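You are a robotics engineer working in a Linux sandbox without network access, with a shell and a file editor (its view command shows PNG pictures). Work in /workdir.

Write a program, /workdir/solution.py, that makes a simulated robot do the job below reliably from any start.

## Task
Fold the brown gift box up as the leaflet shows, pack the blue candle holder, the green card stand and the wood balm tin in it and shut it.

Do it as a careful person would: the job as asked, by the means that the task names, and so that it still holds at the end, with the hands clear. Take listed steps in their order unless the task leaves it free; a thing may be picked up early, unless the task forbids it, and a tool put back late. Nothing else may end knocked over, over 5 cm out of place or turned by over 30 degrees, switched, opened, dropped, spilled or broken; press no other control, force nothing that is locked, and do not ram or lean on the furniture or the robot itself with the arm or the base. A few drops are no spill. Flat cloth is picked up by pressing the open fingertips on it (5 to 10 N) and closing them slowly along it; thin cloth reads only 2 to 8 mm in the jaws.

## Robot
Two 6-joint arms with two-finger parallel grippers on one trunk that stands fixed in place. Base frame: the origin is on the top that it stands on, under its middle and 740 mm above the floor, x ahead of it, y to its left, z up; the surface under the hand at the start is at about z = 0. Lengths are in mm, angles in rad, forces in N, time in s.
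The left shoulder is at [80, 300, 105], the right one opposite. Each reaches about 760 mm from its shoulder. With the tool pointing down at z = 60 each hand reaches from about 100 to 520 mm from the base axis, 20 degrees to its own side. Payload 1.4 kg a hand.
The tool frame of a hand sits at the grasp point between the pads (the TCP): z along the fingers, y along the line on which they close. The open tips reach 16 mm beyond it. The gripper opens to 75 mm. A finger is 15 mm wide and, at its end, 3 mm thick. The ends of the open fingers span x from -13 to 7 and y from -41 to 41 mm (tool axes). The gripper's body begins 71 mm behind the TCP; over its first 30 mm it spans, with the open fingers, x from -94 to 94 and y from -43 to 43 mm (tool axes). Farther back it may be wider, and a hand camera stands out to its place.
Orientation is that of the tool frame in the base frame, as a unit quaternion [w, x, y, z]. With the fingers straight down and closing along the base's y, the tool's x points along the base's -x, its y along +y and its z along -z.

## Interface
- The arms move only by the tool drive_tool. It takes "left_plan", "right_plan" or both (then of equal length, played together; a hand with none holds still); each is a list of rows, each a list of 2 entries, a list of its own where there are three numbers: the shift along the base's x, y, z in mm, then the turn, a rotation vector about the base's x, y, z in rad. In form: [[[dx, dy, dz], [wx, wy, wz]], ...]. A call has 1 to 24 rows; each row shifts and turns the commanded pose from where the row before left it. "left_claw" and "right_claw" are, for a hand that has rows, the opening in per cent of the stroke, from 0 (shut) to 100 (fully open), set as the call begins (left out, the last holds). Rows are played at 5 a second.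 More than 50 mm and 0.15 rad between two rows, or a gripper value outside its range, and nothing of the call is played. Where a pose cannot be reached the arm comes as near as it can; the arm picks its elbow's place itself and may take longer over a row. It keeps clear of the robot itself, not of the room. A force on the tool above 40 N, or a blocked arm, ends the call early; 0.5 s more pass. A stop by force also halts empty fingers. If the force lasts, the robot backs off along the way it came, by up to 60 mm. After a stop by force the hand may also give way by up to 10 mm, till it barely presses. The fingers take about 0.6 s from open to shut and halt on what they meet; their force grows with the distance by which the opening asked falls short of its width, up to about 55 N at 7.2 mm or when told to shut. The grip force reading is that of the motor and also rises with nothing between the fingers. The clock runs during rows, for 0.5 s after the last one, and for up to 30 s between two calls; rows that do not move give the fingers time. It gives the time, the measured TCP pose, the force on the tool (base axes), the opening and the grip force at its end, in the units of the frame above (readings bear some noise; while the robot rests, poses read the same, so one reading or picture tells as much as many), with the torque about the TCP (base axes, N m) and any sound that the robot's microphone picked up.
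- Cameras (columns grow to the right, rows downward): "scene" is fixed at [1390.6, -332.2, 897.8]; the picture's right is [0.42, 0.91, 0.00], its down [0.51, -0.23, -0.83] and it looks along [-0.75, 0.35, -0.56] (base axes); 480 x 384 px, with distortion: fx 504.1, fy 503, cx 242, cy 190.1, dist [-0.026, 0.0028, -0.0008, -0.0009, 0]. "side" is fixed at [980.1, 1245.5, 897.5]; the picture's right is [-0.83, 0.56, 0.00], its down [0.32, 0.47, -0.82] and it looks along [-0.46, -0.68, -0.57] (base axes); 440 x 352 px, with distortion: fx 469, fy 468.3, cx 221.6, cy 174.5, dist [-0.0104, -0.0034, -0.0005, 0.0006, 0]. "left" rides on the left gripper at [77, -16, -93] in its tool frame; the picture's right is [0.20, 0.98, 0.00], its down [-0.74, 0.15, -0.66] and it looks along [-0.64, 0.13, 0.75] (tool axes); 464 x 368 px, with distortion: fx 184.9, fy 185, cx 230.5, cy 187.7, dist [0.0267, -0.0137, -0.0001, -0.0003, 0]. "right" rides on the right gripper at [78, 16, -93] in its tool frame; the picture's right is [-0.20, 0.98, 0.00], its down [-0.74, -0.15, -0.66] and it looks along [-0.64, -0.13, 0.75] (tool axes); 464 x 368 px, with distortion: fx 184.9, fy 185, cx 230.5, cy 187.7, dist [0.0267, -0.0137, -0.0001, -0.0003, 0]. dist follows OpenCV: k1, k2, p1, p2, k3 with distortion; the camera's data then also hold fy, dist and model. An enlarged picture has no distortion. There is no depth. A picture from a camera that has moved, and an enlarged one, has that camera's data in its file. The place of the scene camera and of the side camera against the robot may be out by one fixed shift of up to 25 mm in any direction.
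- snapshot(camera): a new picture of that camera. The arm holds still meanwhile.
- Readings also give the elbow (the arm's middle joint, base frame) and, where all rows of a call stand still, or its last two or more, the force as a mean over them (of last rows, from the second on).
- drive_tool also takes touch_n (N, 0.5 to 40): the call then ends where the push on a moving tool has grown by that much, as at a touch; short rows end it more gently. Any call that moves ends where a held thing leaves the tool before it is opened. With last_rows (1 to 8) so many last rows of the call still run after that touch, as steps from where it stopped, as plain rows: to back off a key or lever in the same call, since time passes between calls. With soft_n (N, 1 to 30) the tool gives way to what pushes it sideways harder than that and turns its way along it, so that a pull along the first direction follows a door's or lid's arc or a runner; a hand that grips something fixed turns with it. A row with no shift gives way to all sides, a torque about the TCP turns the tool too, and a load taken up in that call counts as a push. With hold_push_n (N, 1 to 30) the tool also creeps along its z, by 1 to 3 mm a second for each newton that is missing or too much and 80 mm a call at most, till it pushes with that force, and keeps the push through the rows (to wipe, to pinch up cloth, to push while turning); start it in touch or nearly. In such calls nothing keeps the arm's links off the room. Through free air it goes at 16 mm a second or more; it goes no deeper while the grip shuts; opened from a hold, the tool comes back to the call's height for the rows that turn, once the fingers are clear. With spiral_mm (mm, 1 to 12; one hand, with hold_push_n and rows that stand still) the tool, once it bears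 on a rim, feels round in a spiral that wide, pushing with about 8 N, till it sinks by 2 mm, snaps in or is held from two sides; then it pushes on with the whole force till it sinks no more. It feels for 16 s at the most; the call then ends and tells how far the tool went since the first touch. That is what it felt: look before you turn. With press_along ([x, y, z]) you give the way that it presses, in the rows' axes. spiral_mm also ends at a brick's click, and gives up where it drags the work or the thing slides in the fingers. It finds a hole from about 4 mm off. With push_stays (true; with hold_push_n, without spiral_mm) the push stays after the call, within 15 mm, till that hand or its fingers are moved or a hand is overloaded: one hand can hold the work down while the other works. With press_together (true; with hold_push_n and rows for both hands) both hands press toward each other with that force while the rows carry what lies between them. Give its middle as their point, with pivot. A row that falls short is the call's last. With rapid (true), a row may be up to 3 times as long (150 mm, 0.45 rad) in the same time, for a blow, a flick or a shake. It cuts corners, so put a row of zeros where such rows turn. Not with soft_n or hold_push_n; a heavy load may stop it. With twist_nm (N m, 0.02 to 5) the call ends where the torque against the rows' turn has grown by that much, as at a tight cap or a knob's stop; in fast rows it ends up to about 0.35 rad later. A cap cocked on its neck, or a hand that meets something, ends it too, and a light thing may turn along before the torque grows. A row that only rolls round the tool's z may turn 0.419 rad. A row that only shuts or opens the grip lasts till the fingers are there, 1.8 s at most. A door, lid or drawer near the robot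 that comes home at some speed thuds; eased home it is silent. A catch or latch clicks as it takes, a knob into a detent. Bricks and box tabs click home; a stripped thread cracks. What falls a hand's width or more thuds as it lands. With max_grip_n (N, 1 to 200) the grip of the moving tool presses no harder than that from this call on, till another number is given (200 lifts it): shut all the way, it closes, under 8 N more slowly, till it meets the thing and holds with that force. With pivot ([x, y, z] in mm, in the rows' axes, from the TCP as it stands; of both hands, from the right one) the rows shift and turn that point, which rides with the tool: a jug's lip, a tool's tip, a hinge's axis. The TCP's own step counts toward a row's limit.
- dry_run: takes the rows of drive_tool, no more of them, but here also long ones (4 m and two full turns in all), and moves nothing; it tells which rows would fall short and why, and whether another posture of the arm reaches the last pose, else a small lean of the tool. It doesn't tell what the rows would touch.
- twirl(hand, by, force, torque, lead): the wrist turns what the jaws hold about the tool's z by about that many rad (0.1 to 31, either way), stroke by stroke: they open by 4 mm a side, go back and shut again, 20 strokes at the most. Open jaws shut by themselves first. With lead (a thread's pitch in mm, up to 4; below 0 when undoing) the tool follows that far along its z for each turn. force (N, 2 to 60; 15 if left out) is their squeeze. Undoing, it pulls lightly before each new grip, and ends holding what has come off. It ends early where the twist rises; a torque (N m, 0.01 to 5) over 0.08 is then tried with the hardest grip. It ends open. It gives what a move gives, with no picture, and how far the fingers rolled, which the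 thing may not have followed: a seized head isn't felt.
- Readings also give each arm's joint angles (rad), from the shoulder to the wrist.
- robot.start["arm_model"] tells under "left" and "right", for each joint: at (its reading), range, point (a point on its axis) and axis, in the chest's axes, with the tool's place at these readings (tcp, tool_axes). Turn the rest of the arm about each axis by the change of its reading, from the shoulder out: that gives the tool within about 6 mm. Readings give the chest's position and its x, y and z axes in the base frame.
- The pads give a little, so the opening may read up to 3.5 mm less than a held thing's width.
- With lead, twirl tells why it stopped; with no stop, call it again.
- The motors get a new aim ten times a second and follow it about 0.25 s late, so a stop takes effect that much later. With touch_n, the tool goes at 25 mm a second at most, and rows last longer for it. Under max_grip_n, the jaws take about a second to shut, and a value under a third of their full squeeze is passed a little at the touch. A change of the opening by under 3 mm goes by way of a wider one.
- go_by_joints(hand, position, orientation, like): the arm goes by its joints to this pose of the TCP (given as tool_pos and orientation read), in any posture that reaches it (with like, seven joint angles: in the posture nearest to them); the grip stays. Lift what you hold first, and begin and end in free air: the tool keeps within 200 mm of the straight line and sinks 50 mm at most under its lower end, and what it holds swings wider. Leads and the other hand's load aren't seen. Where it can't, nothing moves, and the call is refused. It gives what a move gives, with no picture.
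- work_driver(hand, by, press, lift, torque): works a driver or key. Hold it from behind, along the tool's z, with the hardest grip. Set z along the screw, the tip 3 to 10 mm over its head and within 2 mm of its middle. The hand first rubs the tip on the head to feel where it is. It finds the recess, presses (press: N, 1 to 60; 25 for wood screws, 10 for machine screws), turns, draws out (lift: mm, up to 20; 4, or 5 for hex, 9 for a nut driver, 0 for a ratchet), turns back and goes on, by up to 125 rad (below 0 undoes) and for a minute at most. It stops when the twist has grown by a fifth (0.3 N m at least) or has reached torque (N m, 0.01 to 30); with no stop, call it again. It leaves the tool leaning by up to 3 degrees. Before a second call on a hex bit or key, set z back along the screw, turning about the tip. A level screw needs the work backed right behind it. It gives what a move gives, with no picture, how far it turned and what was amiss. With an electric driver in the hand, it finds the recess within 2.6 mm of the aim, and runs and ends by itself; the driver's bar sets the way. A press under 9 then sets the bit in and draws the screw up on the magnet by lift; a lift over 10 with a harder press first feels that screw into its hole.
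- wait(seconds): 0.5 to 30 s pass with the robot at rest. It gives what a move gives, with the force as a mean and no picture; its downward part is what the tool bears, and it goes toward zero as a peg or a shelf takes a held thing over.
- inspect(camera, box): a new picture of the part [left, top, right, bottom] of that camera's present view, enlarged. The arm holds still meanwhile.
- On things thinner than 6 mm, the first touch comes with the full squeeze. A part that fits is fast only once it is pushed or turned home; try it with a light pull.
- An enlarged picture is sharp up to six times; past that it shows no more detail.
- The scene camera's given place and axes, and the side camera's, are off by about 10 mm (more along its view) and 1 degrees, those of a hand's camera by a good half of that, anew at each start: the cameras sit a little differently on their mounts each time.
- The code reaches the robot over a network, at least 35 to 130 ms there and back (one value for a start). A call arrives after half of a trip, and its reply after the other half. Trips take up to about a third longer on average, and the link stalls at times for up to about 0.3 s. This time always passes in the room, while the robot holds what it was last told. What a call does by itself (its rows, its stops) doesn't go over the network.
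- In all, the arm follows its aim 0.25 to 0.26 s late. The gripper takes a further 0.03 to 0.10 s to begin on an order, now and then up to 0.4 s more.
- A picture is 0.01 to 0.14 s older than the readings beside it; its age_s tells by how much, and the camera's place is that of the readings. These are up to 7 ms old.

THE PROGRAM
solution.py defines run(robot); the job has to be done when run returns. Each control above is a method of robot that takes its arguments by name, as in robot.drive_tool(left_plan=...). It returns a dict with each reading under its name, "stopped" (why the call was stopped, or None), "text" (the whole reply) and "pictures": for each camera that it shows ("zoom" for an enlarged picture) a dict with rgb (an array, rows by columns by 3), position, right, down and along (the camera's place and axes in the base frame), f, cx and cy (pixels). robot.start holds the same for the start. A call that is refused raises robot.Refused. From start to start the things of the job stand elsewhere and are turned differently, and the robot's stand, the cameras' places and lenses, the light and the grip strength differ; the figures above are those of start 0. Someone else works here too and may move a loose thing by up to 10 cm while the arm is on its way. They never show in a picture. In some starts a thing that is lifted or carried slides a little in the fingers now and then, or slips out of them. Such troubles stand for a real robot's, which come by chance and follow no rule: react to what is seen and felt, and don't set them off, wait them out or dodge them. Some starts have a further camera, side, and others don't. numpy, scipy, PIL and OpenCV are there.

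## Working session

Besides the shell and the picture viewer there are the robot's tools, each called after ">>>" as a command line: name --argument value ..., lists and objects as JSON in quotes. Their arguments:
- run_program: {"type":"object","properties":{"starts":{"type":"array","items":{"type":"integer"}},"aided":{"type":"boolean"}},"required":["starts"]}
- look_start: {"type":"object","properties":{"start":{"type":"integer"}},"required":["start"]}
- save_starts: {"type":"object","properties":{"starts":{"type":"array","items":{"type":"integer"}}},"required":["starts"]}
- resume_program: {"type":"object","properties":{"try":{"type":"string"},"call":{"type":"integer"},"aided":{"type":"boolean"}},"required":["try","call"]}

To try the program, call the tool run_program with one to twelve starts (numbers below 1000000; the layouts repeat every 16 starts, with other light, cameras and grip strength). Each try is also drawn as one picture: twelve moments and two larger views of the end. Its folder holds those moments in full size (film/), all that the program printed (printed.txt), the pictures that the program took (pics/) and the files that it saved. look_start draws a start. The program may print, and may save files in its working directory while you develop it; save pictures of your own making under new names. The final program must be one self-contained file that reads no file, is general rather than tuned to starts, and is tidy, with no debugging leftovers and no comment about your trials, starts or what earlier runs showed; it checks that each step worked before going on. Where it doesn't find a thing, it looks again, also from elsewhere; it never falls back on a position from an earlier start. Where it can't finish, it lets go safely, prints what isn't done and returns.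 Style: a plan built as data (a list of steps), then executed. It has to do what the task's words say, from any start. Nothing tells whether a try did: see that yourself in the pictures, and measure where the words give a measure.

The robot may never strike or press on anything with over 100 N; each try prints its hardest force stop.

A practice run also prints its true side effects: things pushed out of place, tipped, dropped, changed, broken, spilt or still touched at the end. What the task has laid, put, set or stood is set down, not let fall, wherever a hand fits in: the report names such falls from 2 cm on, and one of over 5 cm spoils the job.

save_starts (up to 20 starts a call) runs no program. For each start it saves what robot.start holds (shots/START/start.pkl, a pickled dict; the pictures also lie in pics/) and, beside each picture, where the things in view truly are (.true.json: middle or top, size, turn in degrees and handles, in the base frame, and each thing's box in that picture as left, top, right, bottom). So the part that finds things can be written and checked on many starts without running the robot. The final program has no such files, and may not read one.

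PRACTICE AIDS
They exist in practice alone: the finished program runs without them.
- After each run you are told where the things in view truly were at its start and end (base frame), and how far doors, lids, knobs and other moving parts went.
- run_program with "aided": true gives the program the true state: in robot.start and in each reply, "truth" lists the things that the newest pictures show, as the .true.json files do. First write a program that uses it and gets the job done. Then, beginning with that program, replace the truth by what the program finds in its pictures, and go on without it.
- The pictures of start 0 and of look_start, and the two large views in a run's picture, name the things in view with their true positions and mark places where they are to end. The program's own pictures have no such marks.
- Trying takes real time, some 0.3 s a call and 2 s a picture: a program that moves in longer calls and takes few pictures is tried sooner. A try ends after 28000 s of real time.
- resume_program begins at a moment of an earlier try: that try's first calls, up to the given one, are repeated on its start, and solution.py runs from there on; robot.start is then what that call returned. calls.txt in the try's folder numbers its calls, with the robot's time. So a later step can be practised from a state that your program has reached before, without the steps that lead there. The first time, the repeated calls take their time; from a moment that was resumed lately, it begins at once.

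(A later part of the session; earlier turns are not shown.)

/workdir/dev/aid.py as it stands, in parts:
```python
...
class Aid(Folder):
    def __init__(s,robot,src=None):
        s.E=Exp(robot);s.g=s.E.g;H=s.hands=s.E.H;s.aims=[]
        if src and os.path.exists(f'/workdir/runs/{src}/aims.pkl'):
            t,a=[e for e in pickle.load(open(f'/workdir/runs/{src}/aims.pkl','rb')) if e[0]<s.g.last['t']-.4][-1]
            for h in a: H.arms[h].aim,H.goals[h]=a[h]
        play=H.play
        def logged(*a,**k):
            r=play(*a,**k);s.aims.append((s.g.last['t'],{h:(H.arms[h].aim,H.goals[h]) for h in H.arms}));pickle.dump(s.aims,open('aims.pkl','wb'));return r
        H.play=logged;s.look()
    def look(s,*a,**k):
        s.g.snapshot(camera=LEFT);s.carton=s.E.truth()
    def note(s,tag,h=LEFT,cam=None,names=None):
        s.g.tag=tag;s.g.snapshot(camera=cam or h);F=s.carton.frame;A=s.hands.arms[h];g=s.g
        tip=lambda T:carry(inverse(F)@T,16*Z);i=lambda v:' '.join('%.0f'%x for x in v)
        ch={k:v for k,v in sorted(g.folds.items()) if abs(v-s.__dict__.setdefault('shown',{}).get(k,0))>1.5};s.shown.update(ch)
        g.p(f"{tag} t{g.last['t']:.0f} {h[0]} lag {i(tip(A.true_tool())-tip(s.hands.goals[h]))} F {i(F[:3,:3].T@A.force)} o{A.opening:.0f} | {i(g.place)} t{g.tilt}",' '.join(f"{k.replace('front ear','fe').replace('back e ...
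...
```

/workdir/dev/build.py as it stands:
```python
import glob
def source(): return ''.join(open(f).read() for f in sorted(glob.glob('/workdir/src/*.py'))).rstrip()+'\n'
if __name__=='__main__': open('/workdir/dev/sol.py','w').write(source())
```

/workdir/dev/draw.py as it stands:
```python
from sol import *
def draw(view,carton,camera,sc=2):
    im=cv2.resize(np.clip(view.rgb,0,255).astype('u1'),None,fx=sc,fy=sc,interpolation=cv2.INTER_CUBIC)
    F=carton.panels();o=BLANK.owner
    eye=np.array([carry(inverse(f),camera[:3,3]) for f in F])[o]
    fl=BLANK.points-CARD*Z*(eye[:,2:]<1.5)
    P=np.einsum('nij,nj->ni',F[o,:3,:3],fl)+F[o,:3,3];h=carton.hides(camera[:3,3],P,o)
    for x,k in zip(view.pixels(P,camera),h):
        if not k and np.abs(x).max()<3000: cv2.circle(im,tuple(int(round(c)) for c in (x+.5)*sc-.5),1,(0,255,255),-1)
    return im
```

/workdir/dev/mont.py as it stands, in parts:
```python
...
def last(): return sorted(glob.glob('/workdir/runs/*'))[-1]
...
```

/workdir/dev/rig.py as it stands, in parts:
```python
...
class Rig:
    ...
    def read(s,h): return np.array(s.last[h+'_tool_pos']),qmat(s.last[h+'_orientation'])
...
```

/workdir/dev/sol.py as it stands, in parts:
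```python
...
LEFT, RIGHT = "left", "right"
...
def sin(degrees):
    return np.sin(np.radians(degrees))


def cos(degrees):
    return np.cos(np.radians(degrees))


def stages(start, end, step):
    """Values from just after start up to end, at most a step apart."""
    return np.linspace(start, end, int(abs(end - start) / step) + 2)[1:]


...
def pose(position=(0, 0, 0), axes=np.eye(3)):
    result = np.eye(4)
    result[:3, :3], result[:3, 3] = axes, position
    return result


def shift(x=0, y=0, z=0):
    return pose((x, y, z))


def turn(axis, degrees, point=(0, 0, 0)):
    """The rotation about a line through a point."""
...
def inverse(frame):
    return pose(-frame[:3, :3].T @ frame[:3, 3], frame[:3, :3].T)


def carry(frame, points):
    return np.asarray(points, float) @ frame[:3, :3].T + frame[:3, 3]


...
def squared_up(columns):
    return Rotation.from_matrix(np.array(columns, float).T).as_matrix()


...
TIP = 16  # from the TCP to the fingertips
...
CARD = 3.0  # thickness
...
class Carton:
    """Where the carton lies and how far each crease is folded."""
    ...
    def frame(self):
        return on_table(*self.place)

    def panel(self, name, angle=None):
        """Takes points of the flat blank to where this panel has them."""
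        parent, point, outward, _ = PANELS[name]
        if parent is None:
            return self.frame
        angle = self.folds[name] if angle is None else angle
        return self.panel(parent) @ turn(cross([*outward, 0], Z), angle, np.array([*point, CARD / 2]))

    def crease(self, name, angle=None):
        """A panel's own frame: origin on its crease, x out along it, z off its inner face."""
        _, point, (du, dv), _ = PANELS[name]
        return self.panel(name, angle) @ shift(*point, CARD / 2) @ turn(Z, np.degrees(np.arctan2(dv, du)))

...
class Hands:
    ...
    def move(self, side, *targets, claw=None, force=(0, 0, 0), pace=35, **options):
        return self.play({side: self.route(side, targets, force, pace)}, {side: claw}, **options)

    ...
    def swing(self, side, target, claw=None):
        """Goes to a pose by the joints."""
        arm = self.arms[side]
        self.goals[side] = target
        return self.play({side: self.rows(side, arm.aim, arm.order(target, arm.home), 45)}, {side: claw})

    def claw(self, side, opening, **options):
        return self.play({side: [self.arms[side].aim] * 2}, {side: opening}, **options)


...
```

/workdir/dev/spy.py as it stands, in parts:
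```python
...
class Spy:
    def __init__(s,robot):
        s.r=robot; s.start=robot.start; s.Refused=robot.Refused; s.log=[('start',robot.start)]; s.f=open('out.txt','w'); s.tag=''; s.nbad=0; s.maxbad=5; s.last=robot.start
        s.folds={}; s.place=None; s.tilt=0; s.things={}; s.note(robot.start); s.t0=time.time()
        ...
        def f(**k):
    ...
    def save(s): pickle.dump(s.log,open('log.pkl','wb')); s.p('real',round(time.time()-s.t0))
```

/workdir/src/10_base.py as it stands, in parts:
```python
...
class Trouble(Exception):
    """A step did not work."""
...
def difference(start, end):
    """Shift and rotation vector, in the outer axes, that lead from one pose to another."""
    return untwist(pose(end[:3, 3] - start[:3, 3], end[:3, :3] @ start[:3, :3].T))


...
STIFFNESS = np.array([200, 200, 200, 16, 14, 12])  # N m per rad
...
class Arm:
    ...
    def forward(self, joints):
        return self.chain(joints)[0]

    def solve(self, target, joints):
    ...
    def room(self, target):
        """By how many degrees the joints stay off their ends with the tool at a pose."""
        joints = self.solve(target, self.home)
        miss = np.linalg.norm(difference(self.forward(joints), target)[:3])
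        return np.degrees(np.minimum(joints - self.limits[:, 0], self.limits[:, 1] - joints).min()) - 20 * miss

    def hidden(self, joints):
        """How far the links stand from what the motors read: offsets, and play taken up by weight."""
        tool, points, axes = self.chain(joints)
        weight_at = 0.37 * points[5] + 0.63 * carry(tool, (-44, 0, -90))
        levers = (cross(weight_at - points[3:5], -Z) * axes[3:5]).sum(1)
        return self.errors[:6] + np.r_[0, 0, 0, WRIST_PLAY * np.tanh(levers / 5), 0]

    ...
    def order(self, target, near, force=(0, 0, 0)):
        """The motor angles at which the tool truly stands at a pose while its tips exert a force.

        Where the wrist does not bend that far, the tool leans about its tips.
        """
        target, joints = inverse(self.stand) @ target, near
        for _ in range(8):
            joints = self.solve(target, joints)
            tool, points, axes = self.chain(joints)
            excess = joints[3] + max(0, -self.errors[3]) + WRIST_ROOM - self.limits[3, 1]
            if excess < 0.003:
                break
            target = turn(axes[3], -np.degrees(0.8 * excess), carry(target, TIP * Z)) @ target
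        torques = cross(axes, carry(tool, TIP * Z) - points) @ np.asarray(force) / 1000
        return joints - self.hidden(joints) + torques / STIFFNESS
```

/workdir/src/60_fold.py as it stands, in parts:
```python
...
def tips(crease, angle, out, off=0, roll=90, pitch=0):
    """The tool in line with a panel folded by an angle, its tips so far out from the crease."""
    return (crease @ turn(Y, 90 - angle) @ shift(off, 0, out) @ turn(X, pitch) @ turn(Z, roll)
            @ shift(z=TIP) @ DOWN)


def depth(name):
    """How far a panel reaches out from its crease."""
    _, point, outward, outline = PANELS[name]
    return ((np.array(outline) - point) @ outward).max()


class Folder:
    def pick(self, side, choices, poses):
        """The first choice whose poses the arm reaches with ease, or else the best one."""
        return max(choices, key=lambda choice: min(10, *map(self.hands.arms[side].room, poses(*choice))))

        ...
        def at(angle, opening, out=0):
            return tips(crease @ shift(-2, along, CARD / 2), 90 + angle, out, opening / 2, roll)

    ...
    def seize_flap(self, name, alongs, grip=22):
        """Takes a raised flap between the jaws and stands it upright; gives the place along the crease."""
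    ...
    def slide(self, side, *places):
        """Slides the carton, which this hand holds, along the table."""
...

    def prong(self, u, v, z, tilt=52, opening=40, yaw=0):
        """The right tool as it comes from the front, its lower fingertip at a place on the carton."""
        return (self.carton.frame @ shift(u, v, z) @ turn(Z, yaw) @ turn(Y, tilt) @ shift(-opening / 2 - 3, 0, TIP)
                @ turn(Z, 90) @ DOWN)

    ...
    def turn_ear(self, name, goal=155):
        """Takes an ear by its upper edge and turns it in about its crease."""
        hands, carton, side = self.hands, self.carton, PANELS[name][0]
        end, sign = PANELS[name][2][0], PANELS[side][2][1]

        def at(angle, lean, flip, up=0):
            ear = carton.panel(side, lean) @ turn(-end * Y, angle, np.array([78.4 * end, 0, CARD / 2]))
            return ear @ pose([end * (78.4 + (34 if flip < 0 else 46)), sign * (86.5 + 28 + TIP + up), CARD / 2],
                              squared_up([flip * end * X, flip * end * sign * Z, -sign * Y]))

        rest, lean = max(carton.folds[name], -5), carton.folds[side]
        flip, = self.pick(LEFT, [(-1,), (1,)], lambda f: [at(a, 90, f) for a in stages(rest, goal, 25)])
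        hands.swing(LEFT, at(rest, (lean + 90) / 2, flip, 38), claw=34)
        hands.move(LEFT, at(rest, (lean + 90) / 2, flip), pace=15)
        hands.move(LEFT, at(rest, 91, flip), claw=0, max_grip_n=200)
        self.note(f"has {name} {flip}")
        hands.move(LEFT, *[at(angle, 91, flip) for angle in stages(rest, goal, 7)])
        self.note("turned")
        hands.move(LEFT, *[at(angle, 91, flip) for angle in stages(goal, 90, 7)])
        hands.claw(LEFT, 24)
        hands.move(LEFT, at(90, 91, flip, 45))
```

```bash
cd /workdir; ./o
```

```text
== runs/038_start5
pressed t139 l lag 6 -5 -2 F -3 6 36 o0 | 374 325 -104 t0 be+=-24 be-=-18 fe+=-24 fe-=-18 side+=149 side-=87
off t143 l lag 2 3 2 F 1 -4 0 o0 | 373 325 -104 t0 be+=-10 fe+=-10 side+=85
has back ear- -1 t154 l lag 2 1 2 F 1 -3 -0 o2 | 373 326 -104 t0 be-=-3 side-=91
turned t159 l lag 1 -0 1 F -2 2 -0 o2 | 374 327 -104 t0 be-=156
off t164 l lag -1 1 1 F 0 2 -1 o24 | 374 327 -104 t0 be-=80 side-=87
  !! 166.9 ['left hand : row 12 (row 12: joint 6 at its end (1 is at the shoulder); short by 4.0 mm and 0.052 rad)']
  !! 167.8 ['left hand : row 2 (row 2: joint 6 at its end (1 is at the shoulder); short by 11.0 mm and 0.017 rad)']
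  !! 169.1 ['left hand : row 1 (row 1: joint 6 at its end (1 is at the shoulder); short by 24.0 mm and 0.07 rad)']
has back ear+ 1 t169 l lag 0 0 0 F -1 2 1 o0 | 374 327 -104 t0 
turned t174 l lag -1 -1 0 F 1 -3 0 o0 | 374 327 -104 t0 
off t180 l lag -2 -1 -2 F 0 -1 -1 o24 | 374 327 -104 t0 
has front ear+ 1 t185 l lag -2 -0 -0 F 1 3 0 o2 | 374 327 -104 t0 fe+=-4 side+=90
turned t191 l lag -0 -0 -0 F 1 -3 -0 o2 | 374 327 -104 t0 fe+=156
off t196 l lag -2 -0 -2 F 0 -1 -1 o24 | 374 327 -104 t0 fe+=80 side+=85
has front ear- -1 t207 l lag -2 -1 -0 F -0 -2 1 o2 | 374 327 -104 t0 fe-=-6 side-=90
turned t212 l lag 2 0 1 F 3 2 4 o2 | 375 327 -104 t1 front=-3 fe-=154 inner=2
off t217 l lag 1 -1 0 F -0 -0 -2 o24 | 375 327 -104 t0 front=-2 fe-=79 side-=88
grip t225 l lag 3 1 -2 F 3 3 24 o56 | 375 326 -104 t0 front=-0
lean t228 l lag -3 -5 -0 F 2 -8 28 o14 | 380 329 -105 t0 inner=-0 side+=92
off t232 l lag -1 1 1 F -0 -0 -0 o67 | 383 335 -106 t0 side+=86
under t240 r lag 0 -2 0 F 3 -1 -1 o0 | 383 335 -106 t0 side+=79
10 42 t242 r lag -7 1 7 F -1 1 -1 o0 | 383 335 -106 t0 
25 48 t243 r lag -4 1 8 F 1 -0 -1 o0 | 382 335 -106 t0 
40 56 t245 r lag -3 1 4 F 5 -2 -0 o20 | 382 335 -106 t0 
55 66 t246 r lag -2 1 1 F 5 -1 -2 o40 | 382 335 -106 t0 
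68 78 t247 r lag 1 2 -3 F 5 -2 -2 o44 | 382 335 -106 t0 
78 88 t249 r lag 2 1 -4 F -1 1 1 o42 | 382 335 -106 t0 
real 240
```

```bash
cd /workdir; python3 - <<'E'
p='/workdir/src/60_fold.py';s=open(p).read()
a=s.index("        def at(angle, lean, flip, up=0):");b=s.index('        self.note(f"has {name} {flip}")')
s=s[:a]+'''        def at(angle, lean, flip, up=0, off=0):
            ear = carton.panel(side, lean) @ turn(-end * Y, angle, np.array([78.4 * end, 0, CARD / 2]))
            return ear @ pose([end * (78.4 + (34 if flip < 0 else 46)), sign * (86.5 + 28 + TIP + up), CARD / 2 - off],
                              squared_up([flip * end * X, flip * end * sign * Z, -sign * Y]))

        lean = (carton.folds[side] + 90) / 2
        rest, flip = self.pick(LEFT, [(max(a, carton.folds[name]), f) for a in (0, 10, 20, 30) for f in (-1, 1)],
                               lambda a, f: [at(k, 90, f) for k in (a, 90, goal)])
        gap = depth(name) * sin(rest - carton.folds[name])
        hands.swing(LEFT, at(rest, lean, flip, 38, gap / 2), claw=28 + gap)
        hands.move(LEFT, at(rest, lean, flip, 0, gap / 2), pace=15)
        hands.move(LEFT, *[at(rest, 91, flip)] * 2, claw=0, max_grip_n=200)
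'''+s[b:]
open(p,'w').write(s)
E
python3 dev/build.py
cat > dev/fr.py <<'E'
from aid import *
def hem(f,t,i):
    k=Carton((0,0,0));k.folds.update(front=f,top=t,inner=i);return k.crease('inner')
def kit(robot,src):
    J=Aid(robot,src);H=J.hands;P=J.prong
    def N(t,h=RIGHT): J.note(t,h,RIGHT)
    def L(u,z,l=20,v=30): return tips(J.carton.frame@shift(u,v,z),90+l,0)
    def U(f,t,i,w=0,tilt=35,s=30):
        u,_,z=carry(hem(f,t,i),(s,0,-1.5));return P(u+(w+4)*cos(tilt),-20,z-(w+4)*sin(tilt),tilt,w)
    return J,H,P,N,L,U
E
cat > solution.py <<'E'
import sys; sys.path.insert(0,'/workdir/dev')
from fr import *
def run(robot):
    J,H,P,N,L,U=kit(robot,'038_start5')
    for n,v in(('back ear+',None),('front ear+',None),('front ear-',50)):
        if v is not None:
            H.move(RIGHT,shift(z=20)@H.goals[RIGHT],P(165,v,25))
            H.move(RIGHT,P(165,v,8));H.move(RIGHT,P(165,v,3),force=(0,0,-13),pace=4)
        J.look();J.turn_ear(n);J.note('off')
    H.move(RIGHT,shift(z=30)@H.goals[RIGHT],P(230,-20,45,45,0),claw=0)
    J.look();J.seize_flap('side+',(-30,));J.slide(LEFT,(362,320,-103));T=H.goals[LEFT]
    F=J.carton.frame;H.move(LEFT,F@turn(Y,-2.6,np.array([-280,0,0]))@inverse(F)@T);N('lifted')
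    H.move(RIGHT,P(200,-20,7,45,0),P(172,-20,5,45,0),pace=12);H.move(LEFT,shift(z=3)@T);H.claw(LEFT,24);H.move(LEFT,shift(z=45)@T);N('under');J.look()
    H.swing(LEFT,L(0,70),claw=0);H.move(LEFT,L(0,9));H.move(LEFT,L(0,4),force=(0,0,-18),pace=4);N('pinned')
    def push(d,F): return J.carton.frame[:3,:3]@[-F*sin(d),0,F*cos(d)]
    H.move(RIGHT,*[(U(f,7,7,0,50,35),push(f+14,2)) for f in stages(0,60,10)],pace=12);N('60')
    for f,t,w,tilt,F in((75,8,20,48,2),(90,12,40,42,3),(91,30,48,38,4),(90,50,48,35,4),(88,70,44,35,4),(86,85,40,35,5)):
        H.move(RIGHT,U(f,t,8,w,tilt,36),claw=w,force=push(f+t+8,F),pace=10);N(f'{f} {t}')
    J.g.save()
E
grep -n " 16[34]\.. s" runs/038_start5/calls.txt
```

```text
148:148 163.7 s drive_tool
149:149 163.8 s snapshot
150:150 163.8 s snapshot
```

>>> resume_program --try "038_start5" --call 149 --aided true

```text
start 5: the program ran to its end; ended at 281 s after 81 calls; force stops 1, the hardest at 45 N; side effects: carton is still touched; carton front is still touched; picture: runs/039_start5/film.png
truly, at the start (base frame, mm): brown gift box middle [338.0, 247.0, 2.0], turned 113.0 degrees; blue candle holder middle [324.0, -17.0, 14.0], turned 84.0 degrees; brown gift box inside top [336.0, 246.0, 3.0], turned 113.0 degrees; green card stand middle [409.0, -26.0, 14.0], turned 84.0 degrees; wood balm tin middle [494.0, -34.0, 14.0], turned 84.0 degrees; folded green t-shirt middle [455.0, -245.0, 31.0], turned 91.0 degrees; brown gift box front wall middle [436.0, 288.0, 2.0], turned to -0.0 degrees (shut 90.0, open 0.0); folded green t-shirt middle [445.0, -249.0, 10.0], turned 89.0 degrees; brown gift box wall top middle [462.0, 299.0, 2.0], turned to -0.0 degrees (shut 90.0, open 0.0); brown gift box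 inner wall middle [487.0, 309.0, 2.0], turned to 0.0 degrees (shut 90.0, open 0.0); brown gift box right front ear middle [394.0, 391.0, 2.0], turned to -0.0 degrees (shut 90.0, open 0.0); brown gift box right side middle [295.0, 349.0, 2.0], turned to 0.0 degrees (shut 90.0, open 0.0); brown gift box left front ear middle [480.0, 186.0, 2.0], turned to -0.0 degrees (shut 90.0, open 0.0); brown gift box left side middle [381.0, 144.0, 2.0], turned to 0.0 degrees (shut 90.0, open 0.0); blue t-shirt middle [208.0, -283.0, 31.0], its own corners (two of the hem, then the upper outer ends) [[285.0, -276.0, 1.0], [213.0, -286.0, 1.0], [157.0, -182.0, 1.0], [262.0, -358.0, 1.0]], the middle of its top edge [123.0, -259.0, 5.0], 20% lying open; brown gift box back wall middle [240.0, 205.0, 2.0], turned to -0.0 degrees (shut 90.0, open 0.0)
truly, at the end (base frame, mm): brown gift box middle [361.0, 353.0, 1.0], turned 5.0 degrees; blue candle holder middle [324.0, -17.0, 14.0], turned 84.0 degrees; brown gift box inside top [360.0, 355.0, 3.0], turned 5.0 degrees; green card stand middle [409.0, -26.0, 14.0], turned 84.0 degrees; wood balm tin middle [494.0, -34.0, 14.0], turned 84.0 degrees; brown gift box left front ear middle [272.0, 239.0, 25.0], turned to -18.0 degrees (shut 90.0, open 0.0); brown gift box front wall middle [369.0, 247.0, 2.0], turned to -0.0 degrees (shut 90.0, open 0.0); brown gift box wall top middle [371.0, 219.0, 2.0], turned to 0.0 degrees (shut 90.0, open 0.0); brown gift box right side middle [456.0, 361.0, 24.0], turned to 68.0 degrees (shut 90.0, open 0.0); brown gift box inner wall middle [374.0, 192.0, 2.0], turned to 0.3 degrees (shut 90.0, open 0.0); brown gift box back wall middle [352.0, 459.0, 2.0], turned to 0.1 degrees (shut 90.0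, open 0.0); brown gift box left side middle [273.0, 346.0, 26.0], turned to 85.8 degrees (shut 90.0, open 0.0); brown gift box left back ear middle [293.0, 431.0, 28.0], turned to 78.6 degrees (shut 90.0, open 0.0); brown gift box right back ear middle [450.0, 466.0, 23.0], turned to -5.3 degrees (shut 90.0, open 0.0); brown gift box right front ear middle [457.0, 254.0, 27.0], turned to 16.8 degrees (shut 90.0, open 0.0); brown gift box lid middle [344.0, 560.0, 2.0], turned to -0.1 degrees (shut 90.0, open 0.0)
truly, parts that move: brown gift box front wall turns from 90 (shut) to 0 (open) degrees: -0 at the start, -12.4 to 0.2 on the way, -0 at the end; brown gift box wall top turns from 90 (shut) to 0 (open) degrees: -0 at the start, -0.5 to 9.4 on the way, 0 at the end; brown gift box inner wall turns from 90 (shut) to 0 (open) degrees: 0 at the start, -0.4 to 2.8 on the way, 0.3 at the end; brown gift box right front ear turns from 90 (shut) to 0 (open) degrees: -0 at the start, -24.4 to 47.7 on the way, 16.8 at the end; brown gift box right side turns from 90 (shut) to 0 (open) degrees: 0 at the start, 0 to 148.6 on the way, 68 at the end; brown gift box left front ear turns from 90 (shut) to 0 (open) degrees: -0 at the start, -18.2 to -0 on the way, -18 at the end; brown gift box left side turns from 90 (shut) to 0 (open) degrees: 0 at the start, 0 to 91.5 on the way, 85.8 at the end; brown gift box back wall turns from 90 (shut) to 0 (open) degrees: -0 at the start, -0.6 to 2.9 on the way, 0.1 at the end
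```

```bash
cd /workdir; ./o -3: 3 0.8
```

```text
== runs/039_start5
has back ear+ 1 t195 l lag -0 10 25 F -1 7 2 o0 | 328 345 -89 t0 be+=-9 be-=80 fe+=-11 fe-=-18 side+=140 side-=87
  !! 198.2 ['left hand : row 11 (row 11: joint 4 at its end (1 is at the shoulder); short by 6.0 mm and 0.122 rad)']
turned t198 l lag 0 0 0 F -12 3 23 o0 | 326 345 -89 t0 be+=-5 side+=85
off t207 l lag 18 -0 -35 F 0 0 -2 o24 | 326 345 -89 t0 
has front ear+ 1 t212 l lag 21 3 -30 F 2 2 7 o0 | 326 345 -89 t0 fe+=1 side+=129
turned t218 l lag 51 -11 -28 F 12 2 15 o0 | 298 355 -80 t0 fe+=44 side+=93
off t222 l lag 20 9 -38 F 2 3 -3 o24 | 296 354 -79 t2 front=-6 fe+=48 inner=3 side+=98 top=2
has front ear- -1 t234 l lag 11 -1 -29 F 2 1 18 o0 | 250 378 -95 t0 front=-0 fe+=23 inner=1 side+=85 top=-0
turned t239 l lag 32 -6 -28 F 3 1 7 o0 | 264 425 -96 t0 
off t244 l lag 14 -8 -34 F -1 -1 -1 o24 | 265 415 -95 t0 
in t250 l lag 20 -4 -28 F -3 -2 16 o24 | 276 417 -92 t0 side+=71
seized 85.0 p0 a-30 r90 moved -4 out 6 t253 l lag 19 -0 -28 F -2 -1 15 o0 | 274 417 -92 t0 
  !! 253.6 ['stopped in row 1 (left hand): the force on the tool passed its limit at 45 N  mea']
lifted t258 r lag 0 0 0 F 0 0 0 o0 | 354 357 -86 t0 fe+=19 side+=68
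under t263 r lag -1 -1 2 F 2 -0 1 o0 | 361 353 -85 t0 fe+=17
pinned t269 r lag -1 -1 2 F 0 -2 0 o0 | 361 353 -85 t0 
60 t274 r lag -5 -0 8 F 4 -4 0 o0 | 361 353 -85 t0 
75 8 t275 r lag -5 -0 5 F 4 -4 -2 o20 | 361 353 -85 t0 
90 12 t276 r lag 4 -8 -3 F 2 -1 0 o40 | 361 353 -85 t0 
91 30 t277 r lag 17 -17 -13 F -2 2 -0 o48 | 361 353 -85 t0 
90 50 t279 r lag 31 -27 -25 F -1 1 -0 o48 | 361 353 -85 t0 
88 70 t280 r lag 37 -27 -28 F -1 2 -0 o44 | 361 353 -85 t0 
86 85 t281 r lag 38 -26 -25 F -1 2 3 o40 | 361 353 -85 t0 
real 243
```

View /workdir/pics/m0.png

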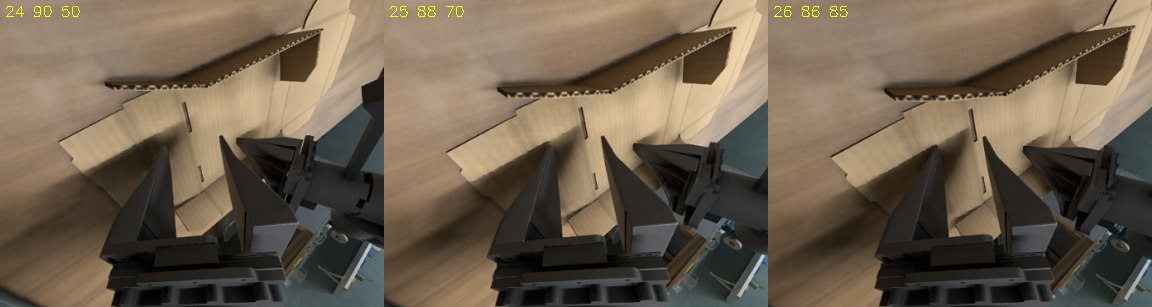

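```bash
cd /workdir; sed -n 148,163p runs/039_start5/calls.txt | tr '\n' ';'; cat > /tmp/t.py <<'E'
import sys; sys.path.insert(0,'/workdir/dev')
from exp import *
for t,a in pickle.load(open('/workdir/runs/039_start5/aims.pkl','rb'))[:4]: print(t,np.degrees(a[LEFT][0]))
for t,a in pickle.load(open('/workdir/runs/038_start5/aims.pkl','rb')):
    if 160<t<176: print(t,np.degrees(a[LEFT][0]))
E
python3 /tmp/t.py
```

```text
148 163.7 s drive_tool;149 163.8 s snapshot;150 163.8 s snapshot;151 164.9 s wait;152 165.0 s snapshot;153 165.1 s snapshot;154 167.8 s drive_tool;155 173.3 s drive_tool;156 178.7 s drive_tool;157 184.1 s drive_tool;158 189.4 s drive_tool;159 192.8 s drive_tool;160 195.3 s drive_tool;161 195.3 s snapshot;162 198.2 s drive_tool;163 198.3 s snapshot;167.8 [ -3.9  52.6  45.7  81.9 103.2 -93.6]
192.8 [  -4.7  149.5 -117.2   80.8  103.8  -94.2]
195.3 [ -11.5  156.3 -127.7   80.6   90.  -106.4]
198.2 [-10.8  17.  166.5 -90.9  92.1 -55.7]
161.5 [-17.5  18.1 102.   60.5  91.  -32.3]
162.7 [-17.5  18.1 102.   60.5  91.  -32.3]
163.7 [-17.4  16.4  93.8  70.4  91.  -32.2]
166.9 [ -10.6   38.4   62.1   81.    91.5 -117.3]
167.8 [ -10.2   38.6   64.    79.4   91.4 -117.6]
169.1 [ -10.2   38.1   66.2   77.3   91.4 -117.6]
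174.4 [-11.1  34.4  77.8  66.5  90.   39.1]
```

```bash
cd /workdir; python3 - <<'E'
p='/workdir/src/10_base.py';s=open(p).read()
s=s.replace('''        return joints - self.hidden(joints) + torques / STIFFNESS
''','''        motors = joints - self.hidden(joints)
        low, high = self.limits.T + [[0.01], [-0.01]]
        if np.linalg.norm(difference(tool, target)[:3]) > 8 or np.abs(motors - np.clip(motors, low, high)).max() > 0.15:
            raise Trouble(f"the {self.side} hand does not reach there")
        return np.clip(motors + torques / STIFFNESS, low, high)
''')
s=s.replace('''        joints = self.solve(target, self.home)
        miss = np.linalg.norm(difference(self.forward(joints), target)[:3])
''','''        joints = self.solve(inverse(self.stand) @ target, self.home)
        miss = np.linalg.norm(difference(self.stand @ self.forward(joints), target)[:3])
        joints = joints - self.errors[:6]
''')
open(p,'w').write(s)
p='/workdir/dev/aid.py';s=open(p).read()
s=s.replace('''        play=H.play
''','''            for e in pickle.load(open(f'/workdir/runs/{src}/log.pkl','rb'))[1:]:
                if e[2].get('t',0)<s.g.last['t']-.4: old=e[4]
            s.g.folds={**old,**s.g.folds}
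        play=H.play
''')
s=s.replace("s.g.snapshot(camera=LEFT);s.carton","s.g.snapshot(camera=LEFT);s.g.log.pop();s.carton")
s+='''
def guarded(f):
    def run(robot):
        try: f(robot)
        except Exception:
            import traceback;Spy.me.p(traceback.format_exc()[-700:])
        Spy.me.save()
    return run
'''
open(p,'w').write(s)
p='/workdir/dev/spy.py';s=open(p).read()
s=s.replace("s.r=robot;","Spy.me=s; s.r=robot;")
open(p,'w').write(s)
p='/workdir/solution.py';s=open(p).read()
s=s.replace("def run","@guarded\ndef run").replace("    J.g.save()\n","")
open(p,'w').write(s)
E
python3 dev/build.py
```

```text
(no output)
```

>>> resume_program --try "038_start5" --call 149 --aided true

```text
start 5: the program ran to its end; ended at 251 s after 76 calls; force stops 0; side effects: carton is still touched; carton roll is still touched; carton inner is still touched; picture: runs/040_start5/film.png
truly, at the start (base frame, mm): brown gift box middle [338.0, 247.0, 2.0], turned 113.0 degrees; blue candle holder middle [324.0, -17.0, 14.0], turned 84.0 degrees; brown gift box inside top [336.0, 246.0, 3.0], turned 113.0 degrees; green card stand middle [409.0, -26.0, 14.0], turned 84.0 degrees; wood balm tin middle [494.0, -34.0, 14.0], turned 84.0 degrees; folded green t-shirt middle [455.0, -245.0, 31.0], turned 91.0 degrees; brown gift box front wall middle [436.0, 288.0, 2.0], turned to -0.0 degrees (shut 90.0, open 0.0); folded green t-shirt middle [445.0, -249.0, 10.0], turned 89.0 degrees; brown gift box wall top middle [462.0, 299.0, 2.0], turned to -0.0 degrees (shut 90.0, open 0.0); brown gift box inner wall middle [487.0, 309.0, 2.0], turned to 0.0 degrees (shut 90.0, open 0.0); brown gift box right front ear middle [394.0, 391.0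, 2.0], turned to -0.0 degrees (shut 90.0, open 0.0); brown gift box right side middle [295.0, 349.0, 2.0], turned to 0.0 degrees (shut 90.0, open 0.0); brown gift box left front ear middle [480.0, 186.0, 2.0], turned to -0.0 degrees (shut 90.0, open 0.0); brown gift box left side middle [381.0, 144.0, 2.0], turned to 0.0 degrees (shut 90.0, open 0.0); blue t-shirt middle [208.0, -283.0, 31.0], its own corners (two of the hem, then the upper outer ends) [[285.0, -276.0, 1.0], [213.0, -286.0, 1.0], [157.0, -182.0, 1.0], [262.0, -358.0, 1.0]], the middle of its top edge [123.0, -259.0, 5.0], 20% lying open; brown gift box back wall middle [240.0, 205.0, 2.0], turned to -0.0 degrees (shut 90.0, open 0.0)
truly, at the end (base frame, mm): brown gift box middle [367.0, 329.0, 1.0], turned -14.0 degrees; blue candle holder middle [324.0, -17.0, 14.0], turned 84.0 degrees; brown gift box inside top [368.0, 331.0, 3.0], turned -14.0 degrees; green card stand middle [409.0, -26.0, 14.0], turned 84.0 degrees; wood balm tin middle [494.0, -34.0, 14.0], turned 84.0 degrees; brown gift box inner wall middle [356.0, 285.0, 68.0], turned to 6.1 degrees (shut 90.0, open 0.0); brown gift box wall top middle [351.0, 265.0, 51.0], turned to 31.7 degrees (shut 90.0, open 0.0); brown gift box front wall middle [349.0, 256.0, 25.0], turned to 104.6 degrees (shut 90.0, open 0.0); brown gift box right side middle [459.0, 306.0, 25.0], turned to 70.5 degrees (shut 90.0, open 0.0); brown gift box right front ear middle [433.0, 258.0, 29.0], turned to 151.6 degrees (shut 90.0, open 0.0); brown gift box left front ear middle [276.0, 298.0, 29.0], turned to 150.4 degrees (shut 90.0, open 0.0); brown gift box right back ear middle [455.0, 393.0, 34.0], turned to 78.6 degrees (shut 90.0, open 0.0);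 brown gift box back wall middle [393.0, 432.0, 2.0], turned to 0.1 degrees (shut 90.0, open 0.0); brown gift box left side middle [275.0, 353.0, 25.0], turned to 70.3 degrees (shut 90.0, open 0.0); brown gift box left back ear middle [321.0, 427.0, 34.0], turned to 79.4 degrees (shut 90.0, open 0.0); brown gift box lid middle [418.0, 530.0, 2.0], turned to -0.1 degrees (shut 90.0, open 0.0)
truly, parts that move: brown gift box front wall turns from 90 (shut) to 0 (open) degrees: -0 at the start, -0.7 to 104.6 on the way, 104.6 at the end; brown gift box wall top turns from 90 (shut) to 0 (open) degrees: -0 at the start, -0.4 to 38.4 on the way, 31.7 at the end; brown gift box inner wall turns from 90 (shut) to 0 (open) degrees: 0 at the start, 0 to 13.6 on the way, 6.1 at the end; brown gift box right front ear turns from 90 (shut) to 0 (open) degrees: -0 at the start, -9.8 to 155.2 on the way, 151.6 at the end; brown gift box right side turns from 90 (shut) to 0 (open) degrees: 0 at the start, 0 to 90.9 on the way, 70.5 at the end; brown gift box left front ear turns from 90 (shut) to 0 (open) degrees: -0 at the start, -18.2 to 152.9 on the way, 150.4 at the end; brown gift box left side turns from 90 (shut) to 0 (open) degrees: 0 at the start, 0 to 91.8 on the way, 70.3 at the end; brown gift box back wall turns from 90 (shut) to 0 (open) degrees: -0 at the start, -1.1 to 1 on the way, 0.1 at the end
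```

```bash
cd /workdir; ./o
```

```text
== runs/040_start5
has back ear+ 1 t170 l lag 3 3 1 F -2 4 1 o2 | 377 326 -105 t0 be+=9 be-=80 fe+=-10 fe-=-18 side+=91 side-=87
turned t175 l lag -1 2 1 F 1 -2 -1 o2 | 376 327 -104 t0 be+=154
off t180 l lag -0 0 0 F 0 -1 -1 o24 | 376 327 -104 t0 be+=79 side+=85
has front ear+ 1 t185 l lag 1 0 2 F 2 3 2 o2 | 376 327 -104 t0 fe+=1 side+=89
turned t190 l lag 0 -1 3 F -1 -3 0 o2 | 376 327 -104 t1 fe+=155
off t195 l lag 0 2 1 F -1 2 0 o24 | 376 327 -104 t0 fe+=80 side+=85
has front ear- -1 t207 l lag 1 -2 3 F 1 -3 -1 o2 | 376 327 -104 t0 fe-=-1 side-=91
turned t212 l lag 1 2 2 F -0 1 -0 o2 | 376 327 -104 t0 fe-=153
off t217 l lag 3 2 3 F -0 -0 -1 o24 | 376 327 -104 t0 fe-=78 side-=88
in t224 l lag 2 1 3 F -1 4 -0 o24 | 376 327 -104 t0 
seized 85.4 p0 a-30 r90 moved 1 out 30 t226 l lag 3 2 3 F 0 -4 -0 o2 | 378 329 -105 t1 
lifted t229 r lag -1 -1 2 F -1 1 -0 o0 | 366 325 -104 t3 
under t235 r lag 2 -2 -1 F 3 -1 1 o0 | 367 328 -104 t2 front=3 inner=2 top=2
pinned t241 r lag 2 -2 -1 F 2 -0 0 o0 | 367 329 -104 t0 front=6 side+=80
60 t245 r lag -2 1 3 F 5 -2 -2 o0 | 367 329 -104 t0 front=60 fe+=82 fe-=84 inner=8 side-=82 top=9
75 8 t246 r lag -2 0 5 F 4 -1 0 o20 | 367 329 -104 t0 front=76 fe+=86 fe-=87
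90 12 t247 r lag -5 0 5 F 6 -0 0 o40 | 367 329 -104 t0 front=91 fe+=92 fe-=92 inner=9 top=11
91 30 t248 r lag -7 -0 4 F 6 -1 2 o48 | 367 329 -104 t0 fe+=97 fe-=100 inner=14 top=25
90 50 t249 r lag -7 0 6 F 6 -2 3 o48 | 367 329 -104 t0 top=38
88 70 t250 r lag -4 -1 12 F 7 -0 13 o44 | 367 329 -104 t0 front=97 fe+=135 fe-=128 inner=9 side-=76
86 85 t251 r lag -7 -1 17 F 8 1 17 o39 | 367 329 -104 t0 front=104 fe+=152 fe-=150 inner=6 side+=71 side-=70 top=32
real 175
```

```bash
cd /workdir
cat > solution.py <<'E'
import sys; sys.path.insert(0,'/workdir/dev')
from fr import *
@guarded
def run(robot):
    J,H,P,N,L,U=kit(robot,'040_start5')
    def push(d,F): return J.carton.frame[:3,:3]@[-F*sin(d),0,F*cos(d)]
    for f,t,i,w,tilt,F in((90,12,8,45,42,2),(91,35,10,64,38,2.5),(90,55,10,64,35,3),(90,70,10,64,35,3),(89,85,10,62,35,4),(88,88,25,56,35,5),(86,88,40,48,35,6),(85,88,55,36,35,6),(85,88,68,24,35,5)):
        H.move(RIGHT,U(f,t,i,w,tilt,35),claw=w,force=push(min(f+t+i,200),F),pace=10);N(f'{f} {t} {i}')
        if J.g.folds['front']>97: break
E
grep -n " 24[56]\.. s" runs/040_start5/calls.txt
```

```text
214:214 245.7 s drive_tool
215:215 245.7 s snapshot
216:216 246.9 s drive_tool
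```

>>> resume_program --try "040_start5" --call 215 --aided true

```text
start 5: the program ran to its end; ended at 258 s after 21 calls; force stops 1, the hardest at 40 N; side effects: carton is still touched; carton inner is still touched; picture: runs/041_start5/film.png
truly, at the start (base frame, mm): brown gift box middle [338.0, 247.0, 2.0], turned 113.0 degrees; blue candle holder middle [324.0, -17.0, 14.0], turned 84.0 degrees; brown gift box inside top [336.0, 246.0, 3.0], turned 113.0 degrees; green card stand middle [409.0, -26.0, 14.0], turned 84.0 degrees; wood balm tin middle [494.0, -34.0, 14.0], turned 84.0 degrees; folded green t-shirt middle [455.0, -245.0, 31.0], turned 91.0 degrees; brown gift box front wall middle [436.0, 288.0, 2.0], turned to -0.0 degrees (shut 90.0, open 0.0); folded green t-shirt middle [445.0, -249.0, 10.0], turned 89.0 degrees; brown gift box wall top middle [462.0, 299.0, 2.0], turned to -0.0 degrees (shut 90.0, open 0.0); brown gift box inner wall middle [487.0, 309.0, 2.0], turned to 0.0 degrees (shut 90.0, open 0.0); brown gift box right front ear middle [394.0, 391.0, 2.0], turned to -0.0 degrees (shut 90.0, open 0.0); brown gift box right side middle [295.0, 349.0, 2.0], turned to 0.0 degrees (shut 90.0, open 0.0); brown gift box left front ear middle [480.0, 186.0, 2.0], turned to -0.0 degrees (shut 90.0, open 0.0); brown gift box left side middle [381.0, 144.0, 2.0], turned to 0.0 degrees (shut 90.0, open 0.0); blue t-shirt middle [208.0, -283.0, 31.0], its own corners (two of the hem, then the upper outer ends) [[285.0, -276.0, 1.0], [213.0, -286.0, 1.0], [157.0, -182.0, 1.0], [262.0, -358.0, 1.0]], the middle of its top edge [123.0, -259.0, 5.0], 20% lying open; brown gift box back wall middle [240.0,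 205.0, 2.0], turned to -0.0 degrees (shut 90.0, open 0.0)
truly, at the end (base frame, mm): brown gift box middle [367.0, 330.0, 2.0], turned -14.0 degrees; blue candle holder middle [324.0, -17.0, 14.0], turned 84.0 degrees; brown gift box inside top [368.0, 331.0, 3.0], turned -14.0 degrees; green card stand middle [409.0, -26.0, 14.0], turned 84.0 degrees; wood balm tin middle [494.0, -34.0, 14.0], turned 84.0 degrees; brown gift box front wall middle [342.0, 231.0, 15.0], turned to 32.4 degrees (shut 90.0, open 0.0); brown gift box wall top middle [337.0, 208.0, 30.0], turned to 10.4 degrees (shut 90.0, open 0.0); brown gift box left front ear middle [287.0, 264.0, 30.0], turned to 78.4 degrees (shut 90.0, open 0.0); brown gift box inner wall middle [332.0, 192.0, 52.0], turned to 10.5 degrees (shut 90.0, open 0.0); brown gift box right side middle [456.0, 307.0, 26.0], turned to 78.9 degrees (shut 90.0, open 0.0); brown gift box right back ear middle [451.0, 395.0, 31.0], turned to 78.6 degrees (shut 90.0, open 0.0); brown gift box right front ear middle [408.0, 233.0, 31.0], turned to 79.6 degrees (shut 90.0, open 0.0); brown gift box back wall middle [394.0, 433.0, 2.0], turned to 0.0 degrees (shut 90.0, open 0.0); brown gift box left back ear middle [327.0, 426.0, 30.0], turned to 79.4 degrees (shut 90.0, open 0.0); brown gift box left side middle [280.0, 352.0, 26.0], turned to 81.5 degrees (shut 90.0, open 0.0); brown gift box lid middle [418.0, 531.0, 2.0], turned to -0.0 degrees (shut 90.0, open 0.0)
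truly, parts that move: brown gift box front wall turns from 90 (shut) to 0 (open) degrees: -0 at the start, -0.7 to 90.8 on the way, 32.4 at the end; brown gift box wall top turns from 90 (shut) to 0 (open) degrees: -0 at the start, -0.6 to 13.4 on the way, 10.4 at the end; brown gift box inner wall turns from 90 (shut) to 0 (open) degrees: 0 at the start, -0.5 to 13.1 on the way, 10.5 at the end; brown gift box right front ear turns from 90 (shut) to 0 (open) degrees: -0 at the start, -9.8 to 155.2 on the way, 79.6 at the end; brown gift box right side turns from 90 (shut) to 0 (open) degrees: 0 at the start, 0 to 90.9 on the way, 78.9 at the end; brown gift box left front ear turns from 90 (shut) to 0 (open) degrees: -0 at the start, -18.2 to 152.9 on the way, 78.4 at the end; brown gift box left side turns from 90 (shut) to 0 (open) degrees: 0 at the start, 0 to 91.8 on the way, 81.5 at the end; brown gift box back wall turns from 90 (shut) to 0 (open) degrees: -0 at the start, -1.1 to 1 on the way, 0 at the end
```

```bash
cd /workdir; ./o -6: 3 0.8
```

```text
== runs/041_start5
90 12 8 t248 r lag -6 -0 7 F 8 -3 1 o45 | 367 329 -104 t0 be+=79 be-=79 front=91 fe+=92 fe-=92 inner=10 side+=79 side-=82 top=12
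91 35 10 t250 r lag 2 1 -4 F 8 -2 -1 o64 | 367 329 -104 t0 front=58 fe+=81 fe-=82 inner=-0 top=-1
90 55 10 t251 r lag 4 2 -6 F 5 -2 -1 o64 | 367 329 -104 t0 front=54
90 70 10 t252 r lag 7 0 -8 F -0 0 1 o64 | 367 329 -104 t0 front=50 fe-=80
89 85 10 t253 r lag 19 -1 -13 F 5 1 8 o62 | 367 329 -104 t0 front=40 fe-=78 inner=4 top=4
88 88 25 t254 r lag 25 -1 -12 F 13 -3 16 o57 | 367 329 -104 t0 front=35 inner=7 top=7
86 88 40 t255 r lag 25 -1 -10 F 9 -0 22 o49 | 367 329 -104 t0 front=32 inner=11 top=11
85 88 55 t257 r lag 28 -1 -10 F 11 1 23 o37 | 367 329 -104 t0 inner=13 top=13
  !! 257.5 ['stopped in row 1 (right hand): the force on the tool passed its limit at 40 N  me']
85 88 68 t258 r lag 0 0 0 F 0 2 5 o33 | 367 330 -104 t0 
real 26
```

View /workdir/pics/m0.png

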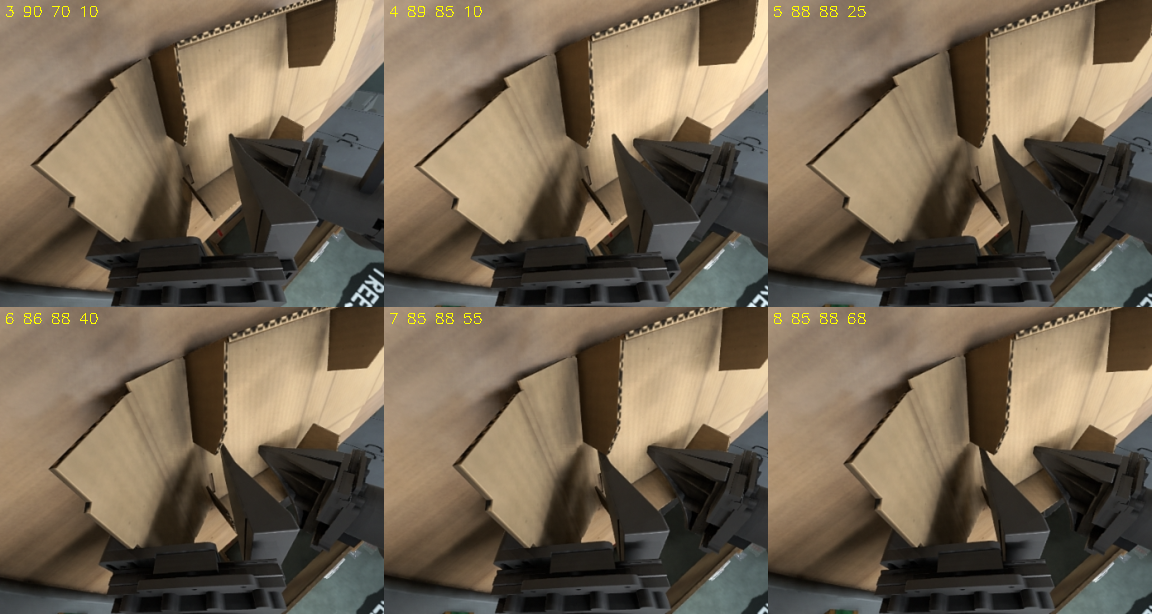

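```bash
cd /workdir
sed -i 's/def prong(self, u, v, z, tilt=52, opening=40, yaw=0):/def prong(self, u, v, z, tilt=52, opening=40, roll=90):/; s/shift(u, v, z) @ turn(Z, yaw) @ turn(Y, tilt)/shift(u, v, z) @ turn(Y, tilt)/; s/                @ turn(Z, 90) @ DOWN)/                @ turn(Z, roll) @ DOWN)/' src/60_fold.py; python3 dev/build.py
cat > solution.py <<'E'
import sys; sys.path.insert(0,'/workdir/dev')
from fr import *
@guarded
def run(robot):
    J,H,P,N,L,U=kit(robot,'040_start5')
    def R(u,z,tilt): return P(u,-35,z,tilt,0,-90)
    def U(f,t,i,tilt=55,s=28):
        u,_,z=carry(hem(f,t,i),(s,0,-1.5));return R(u+3*cos(tilt),z-3*sin(tilt),tilt)
    def push(d,F): return J.carton.frame[:3,:3]@[-F*sin(d),0,F*cos(d)]
    H.move(RIGHT,shift(z=30)@H.goals[RIGHT],P(230,-20,110,45,0),claw=0);H.swing(RIGHT,R(230,110,45));H.move(RIGHT,R(230,45,45))
    J.look();J.seize_flap('side+',(-30,));J.slide(LEFT,(362,320,-103));T=H.goals[LEFT]
    F=J.carton.frame;H.move(LEFT,F@turn(Y,-2.6,np.array([-280,0,0]))@inverse(F)@T)
    H.move(RIGHT,R(200,7,45),R(170,5,45),pace=12);H.move(LEFT,shift(z=3)@T);H.claw(LEFT,24);H.move(LEFT,shift(z=45)@T);N('under');J.look()
    def E(z,r=None): return tips(J.carton.frame@shift(-87,0,z),90,0,0,roll if r is None else r)@shift(2)
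    roll,=J.pick(LEFT,[(0,),(180,)],lambda r:[E(40,r)])
    H.swing(LEFT,E(75),claw=75);H.move(LEFT,E(48));H.move(LEFT,E(41),force=(0,0,-14),pace=4);N('pinned',LEFT)
    H.move(RIGHT,*[(U(f,7,7,50),push(f+14,1.5)) for f in stages(0,30,10)],pace=12);N('30')
    H.move(RIGHT,*[(U(f,7,7),push(f+14,1.5)) for f in stages(30,88,10)],pace=12);N('88')
    for t,i,tilt,F in((25,12,55,3),(50,10,58,3),(75,10,60,3)):
        H.move(RIGHT,U(91,t,i,tilt),force=push(91+t+i,F),pace=8);N(f'{t}')
E
grep -n " 21[67]\.. s" runs/040_start5/calls.txt
```

```text
186:186 216.2 s drive_tool
187:187 217.2 s drive_tool
188:188 217.2 s snapshot
```

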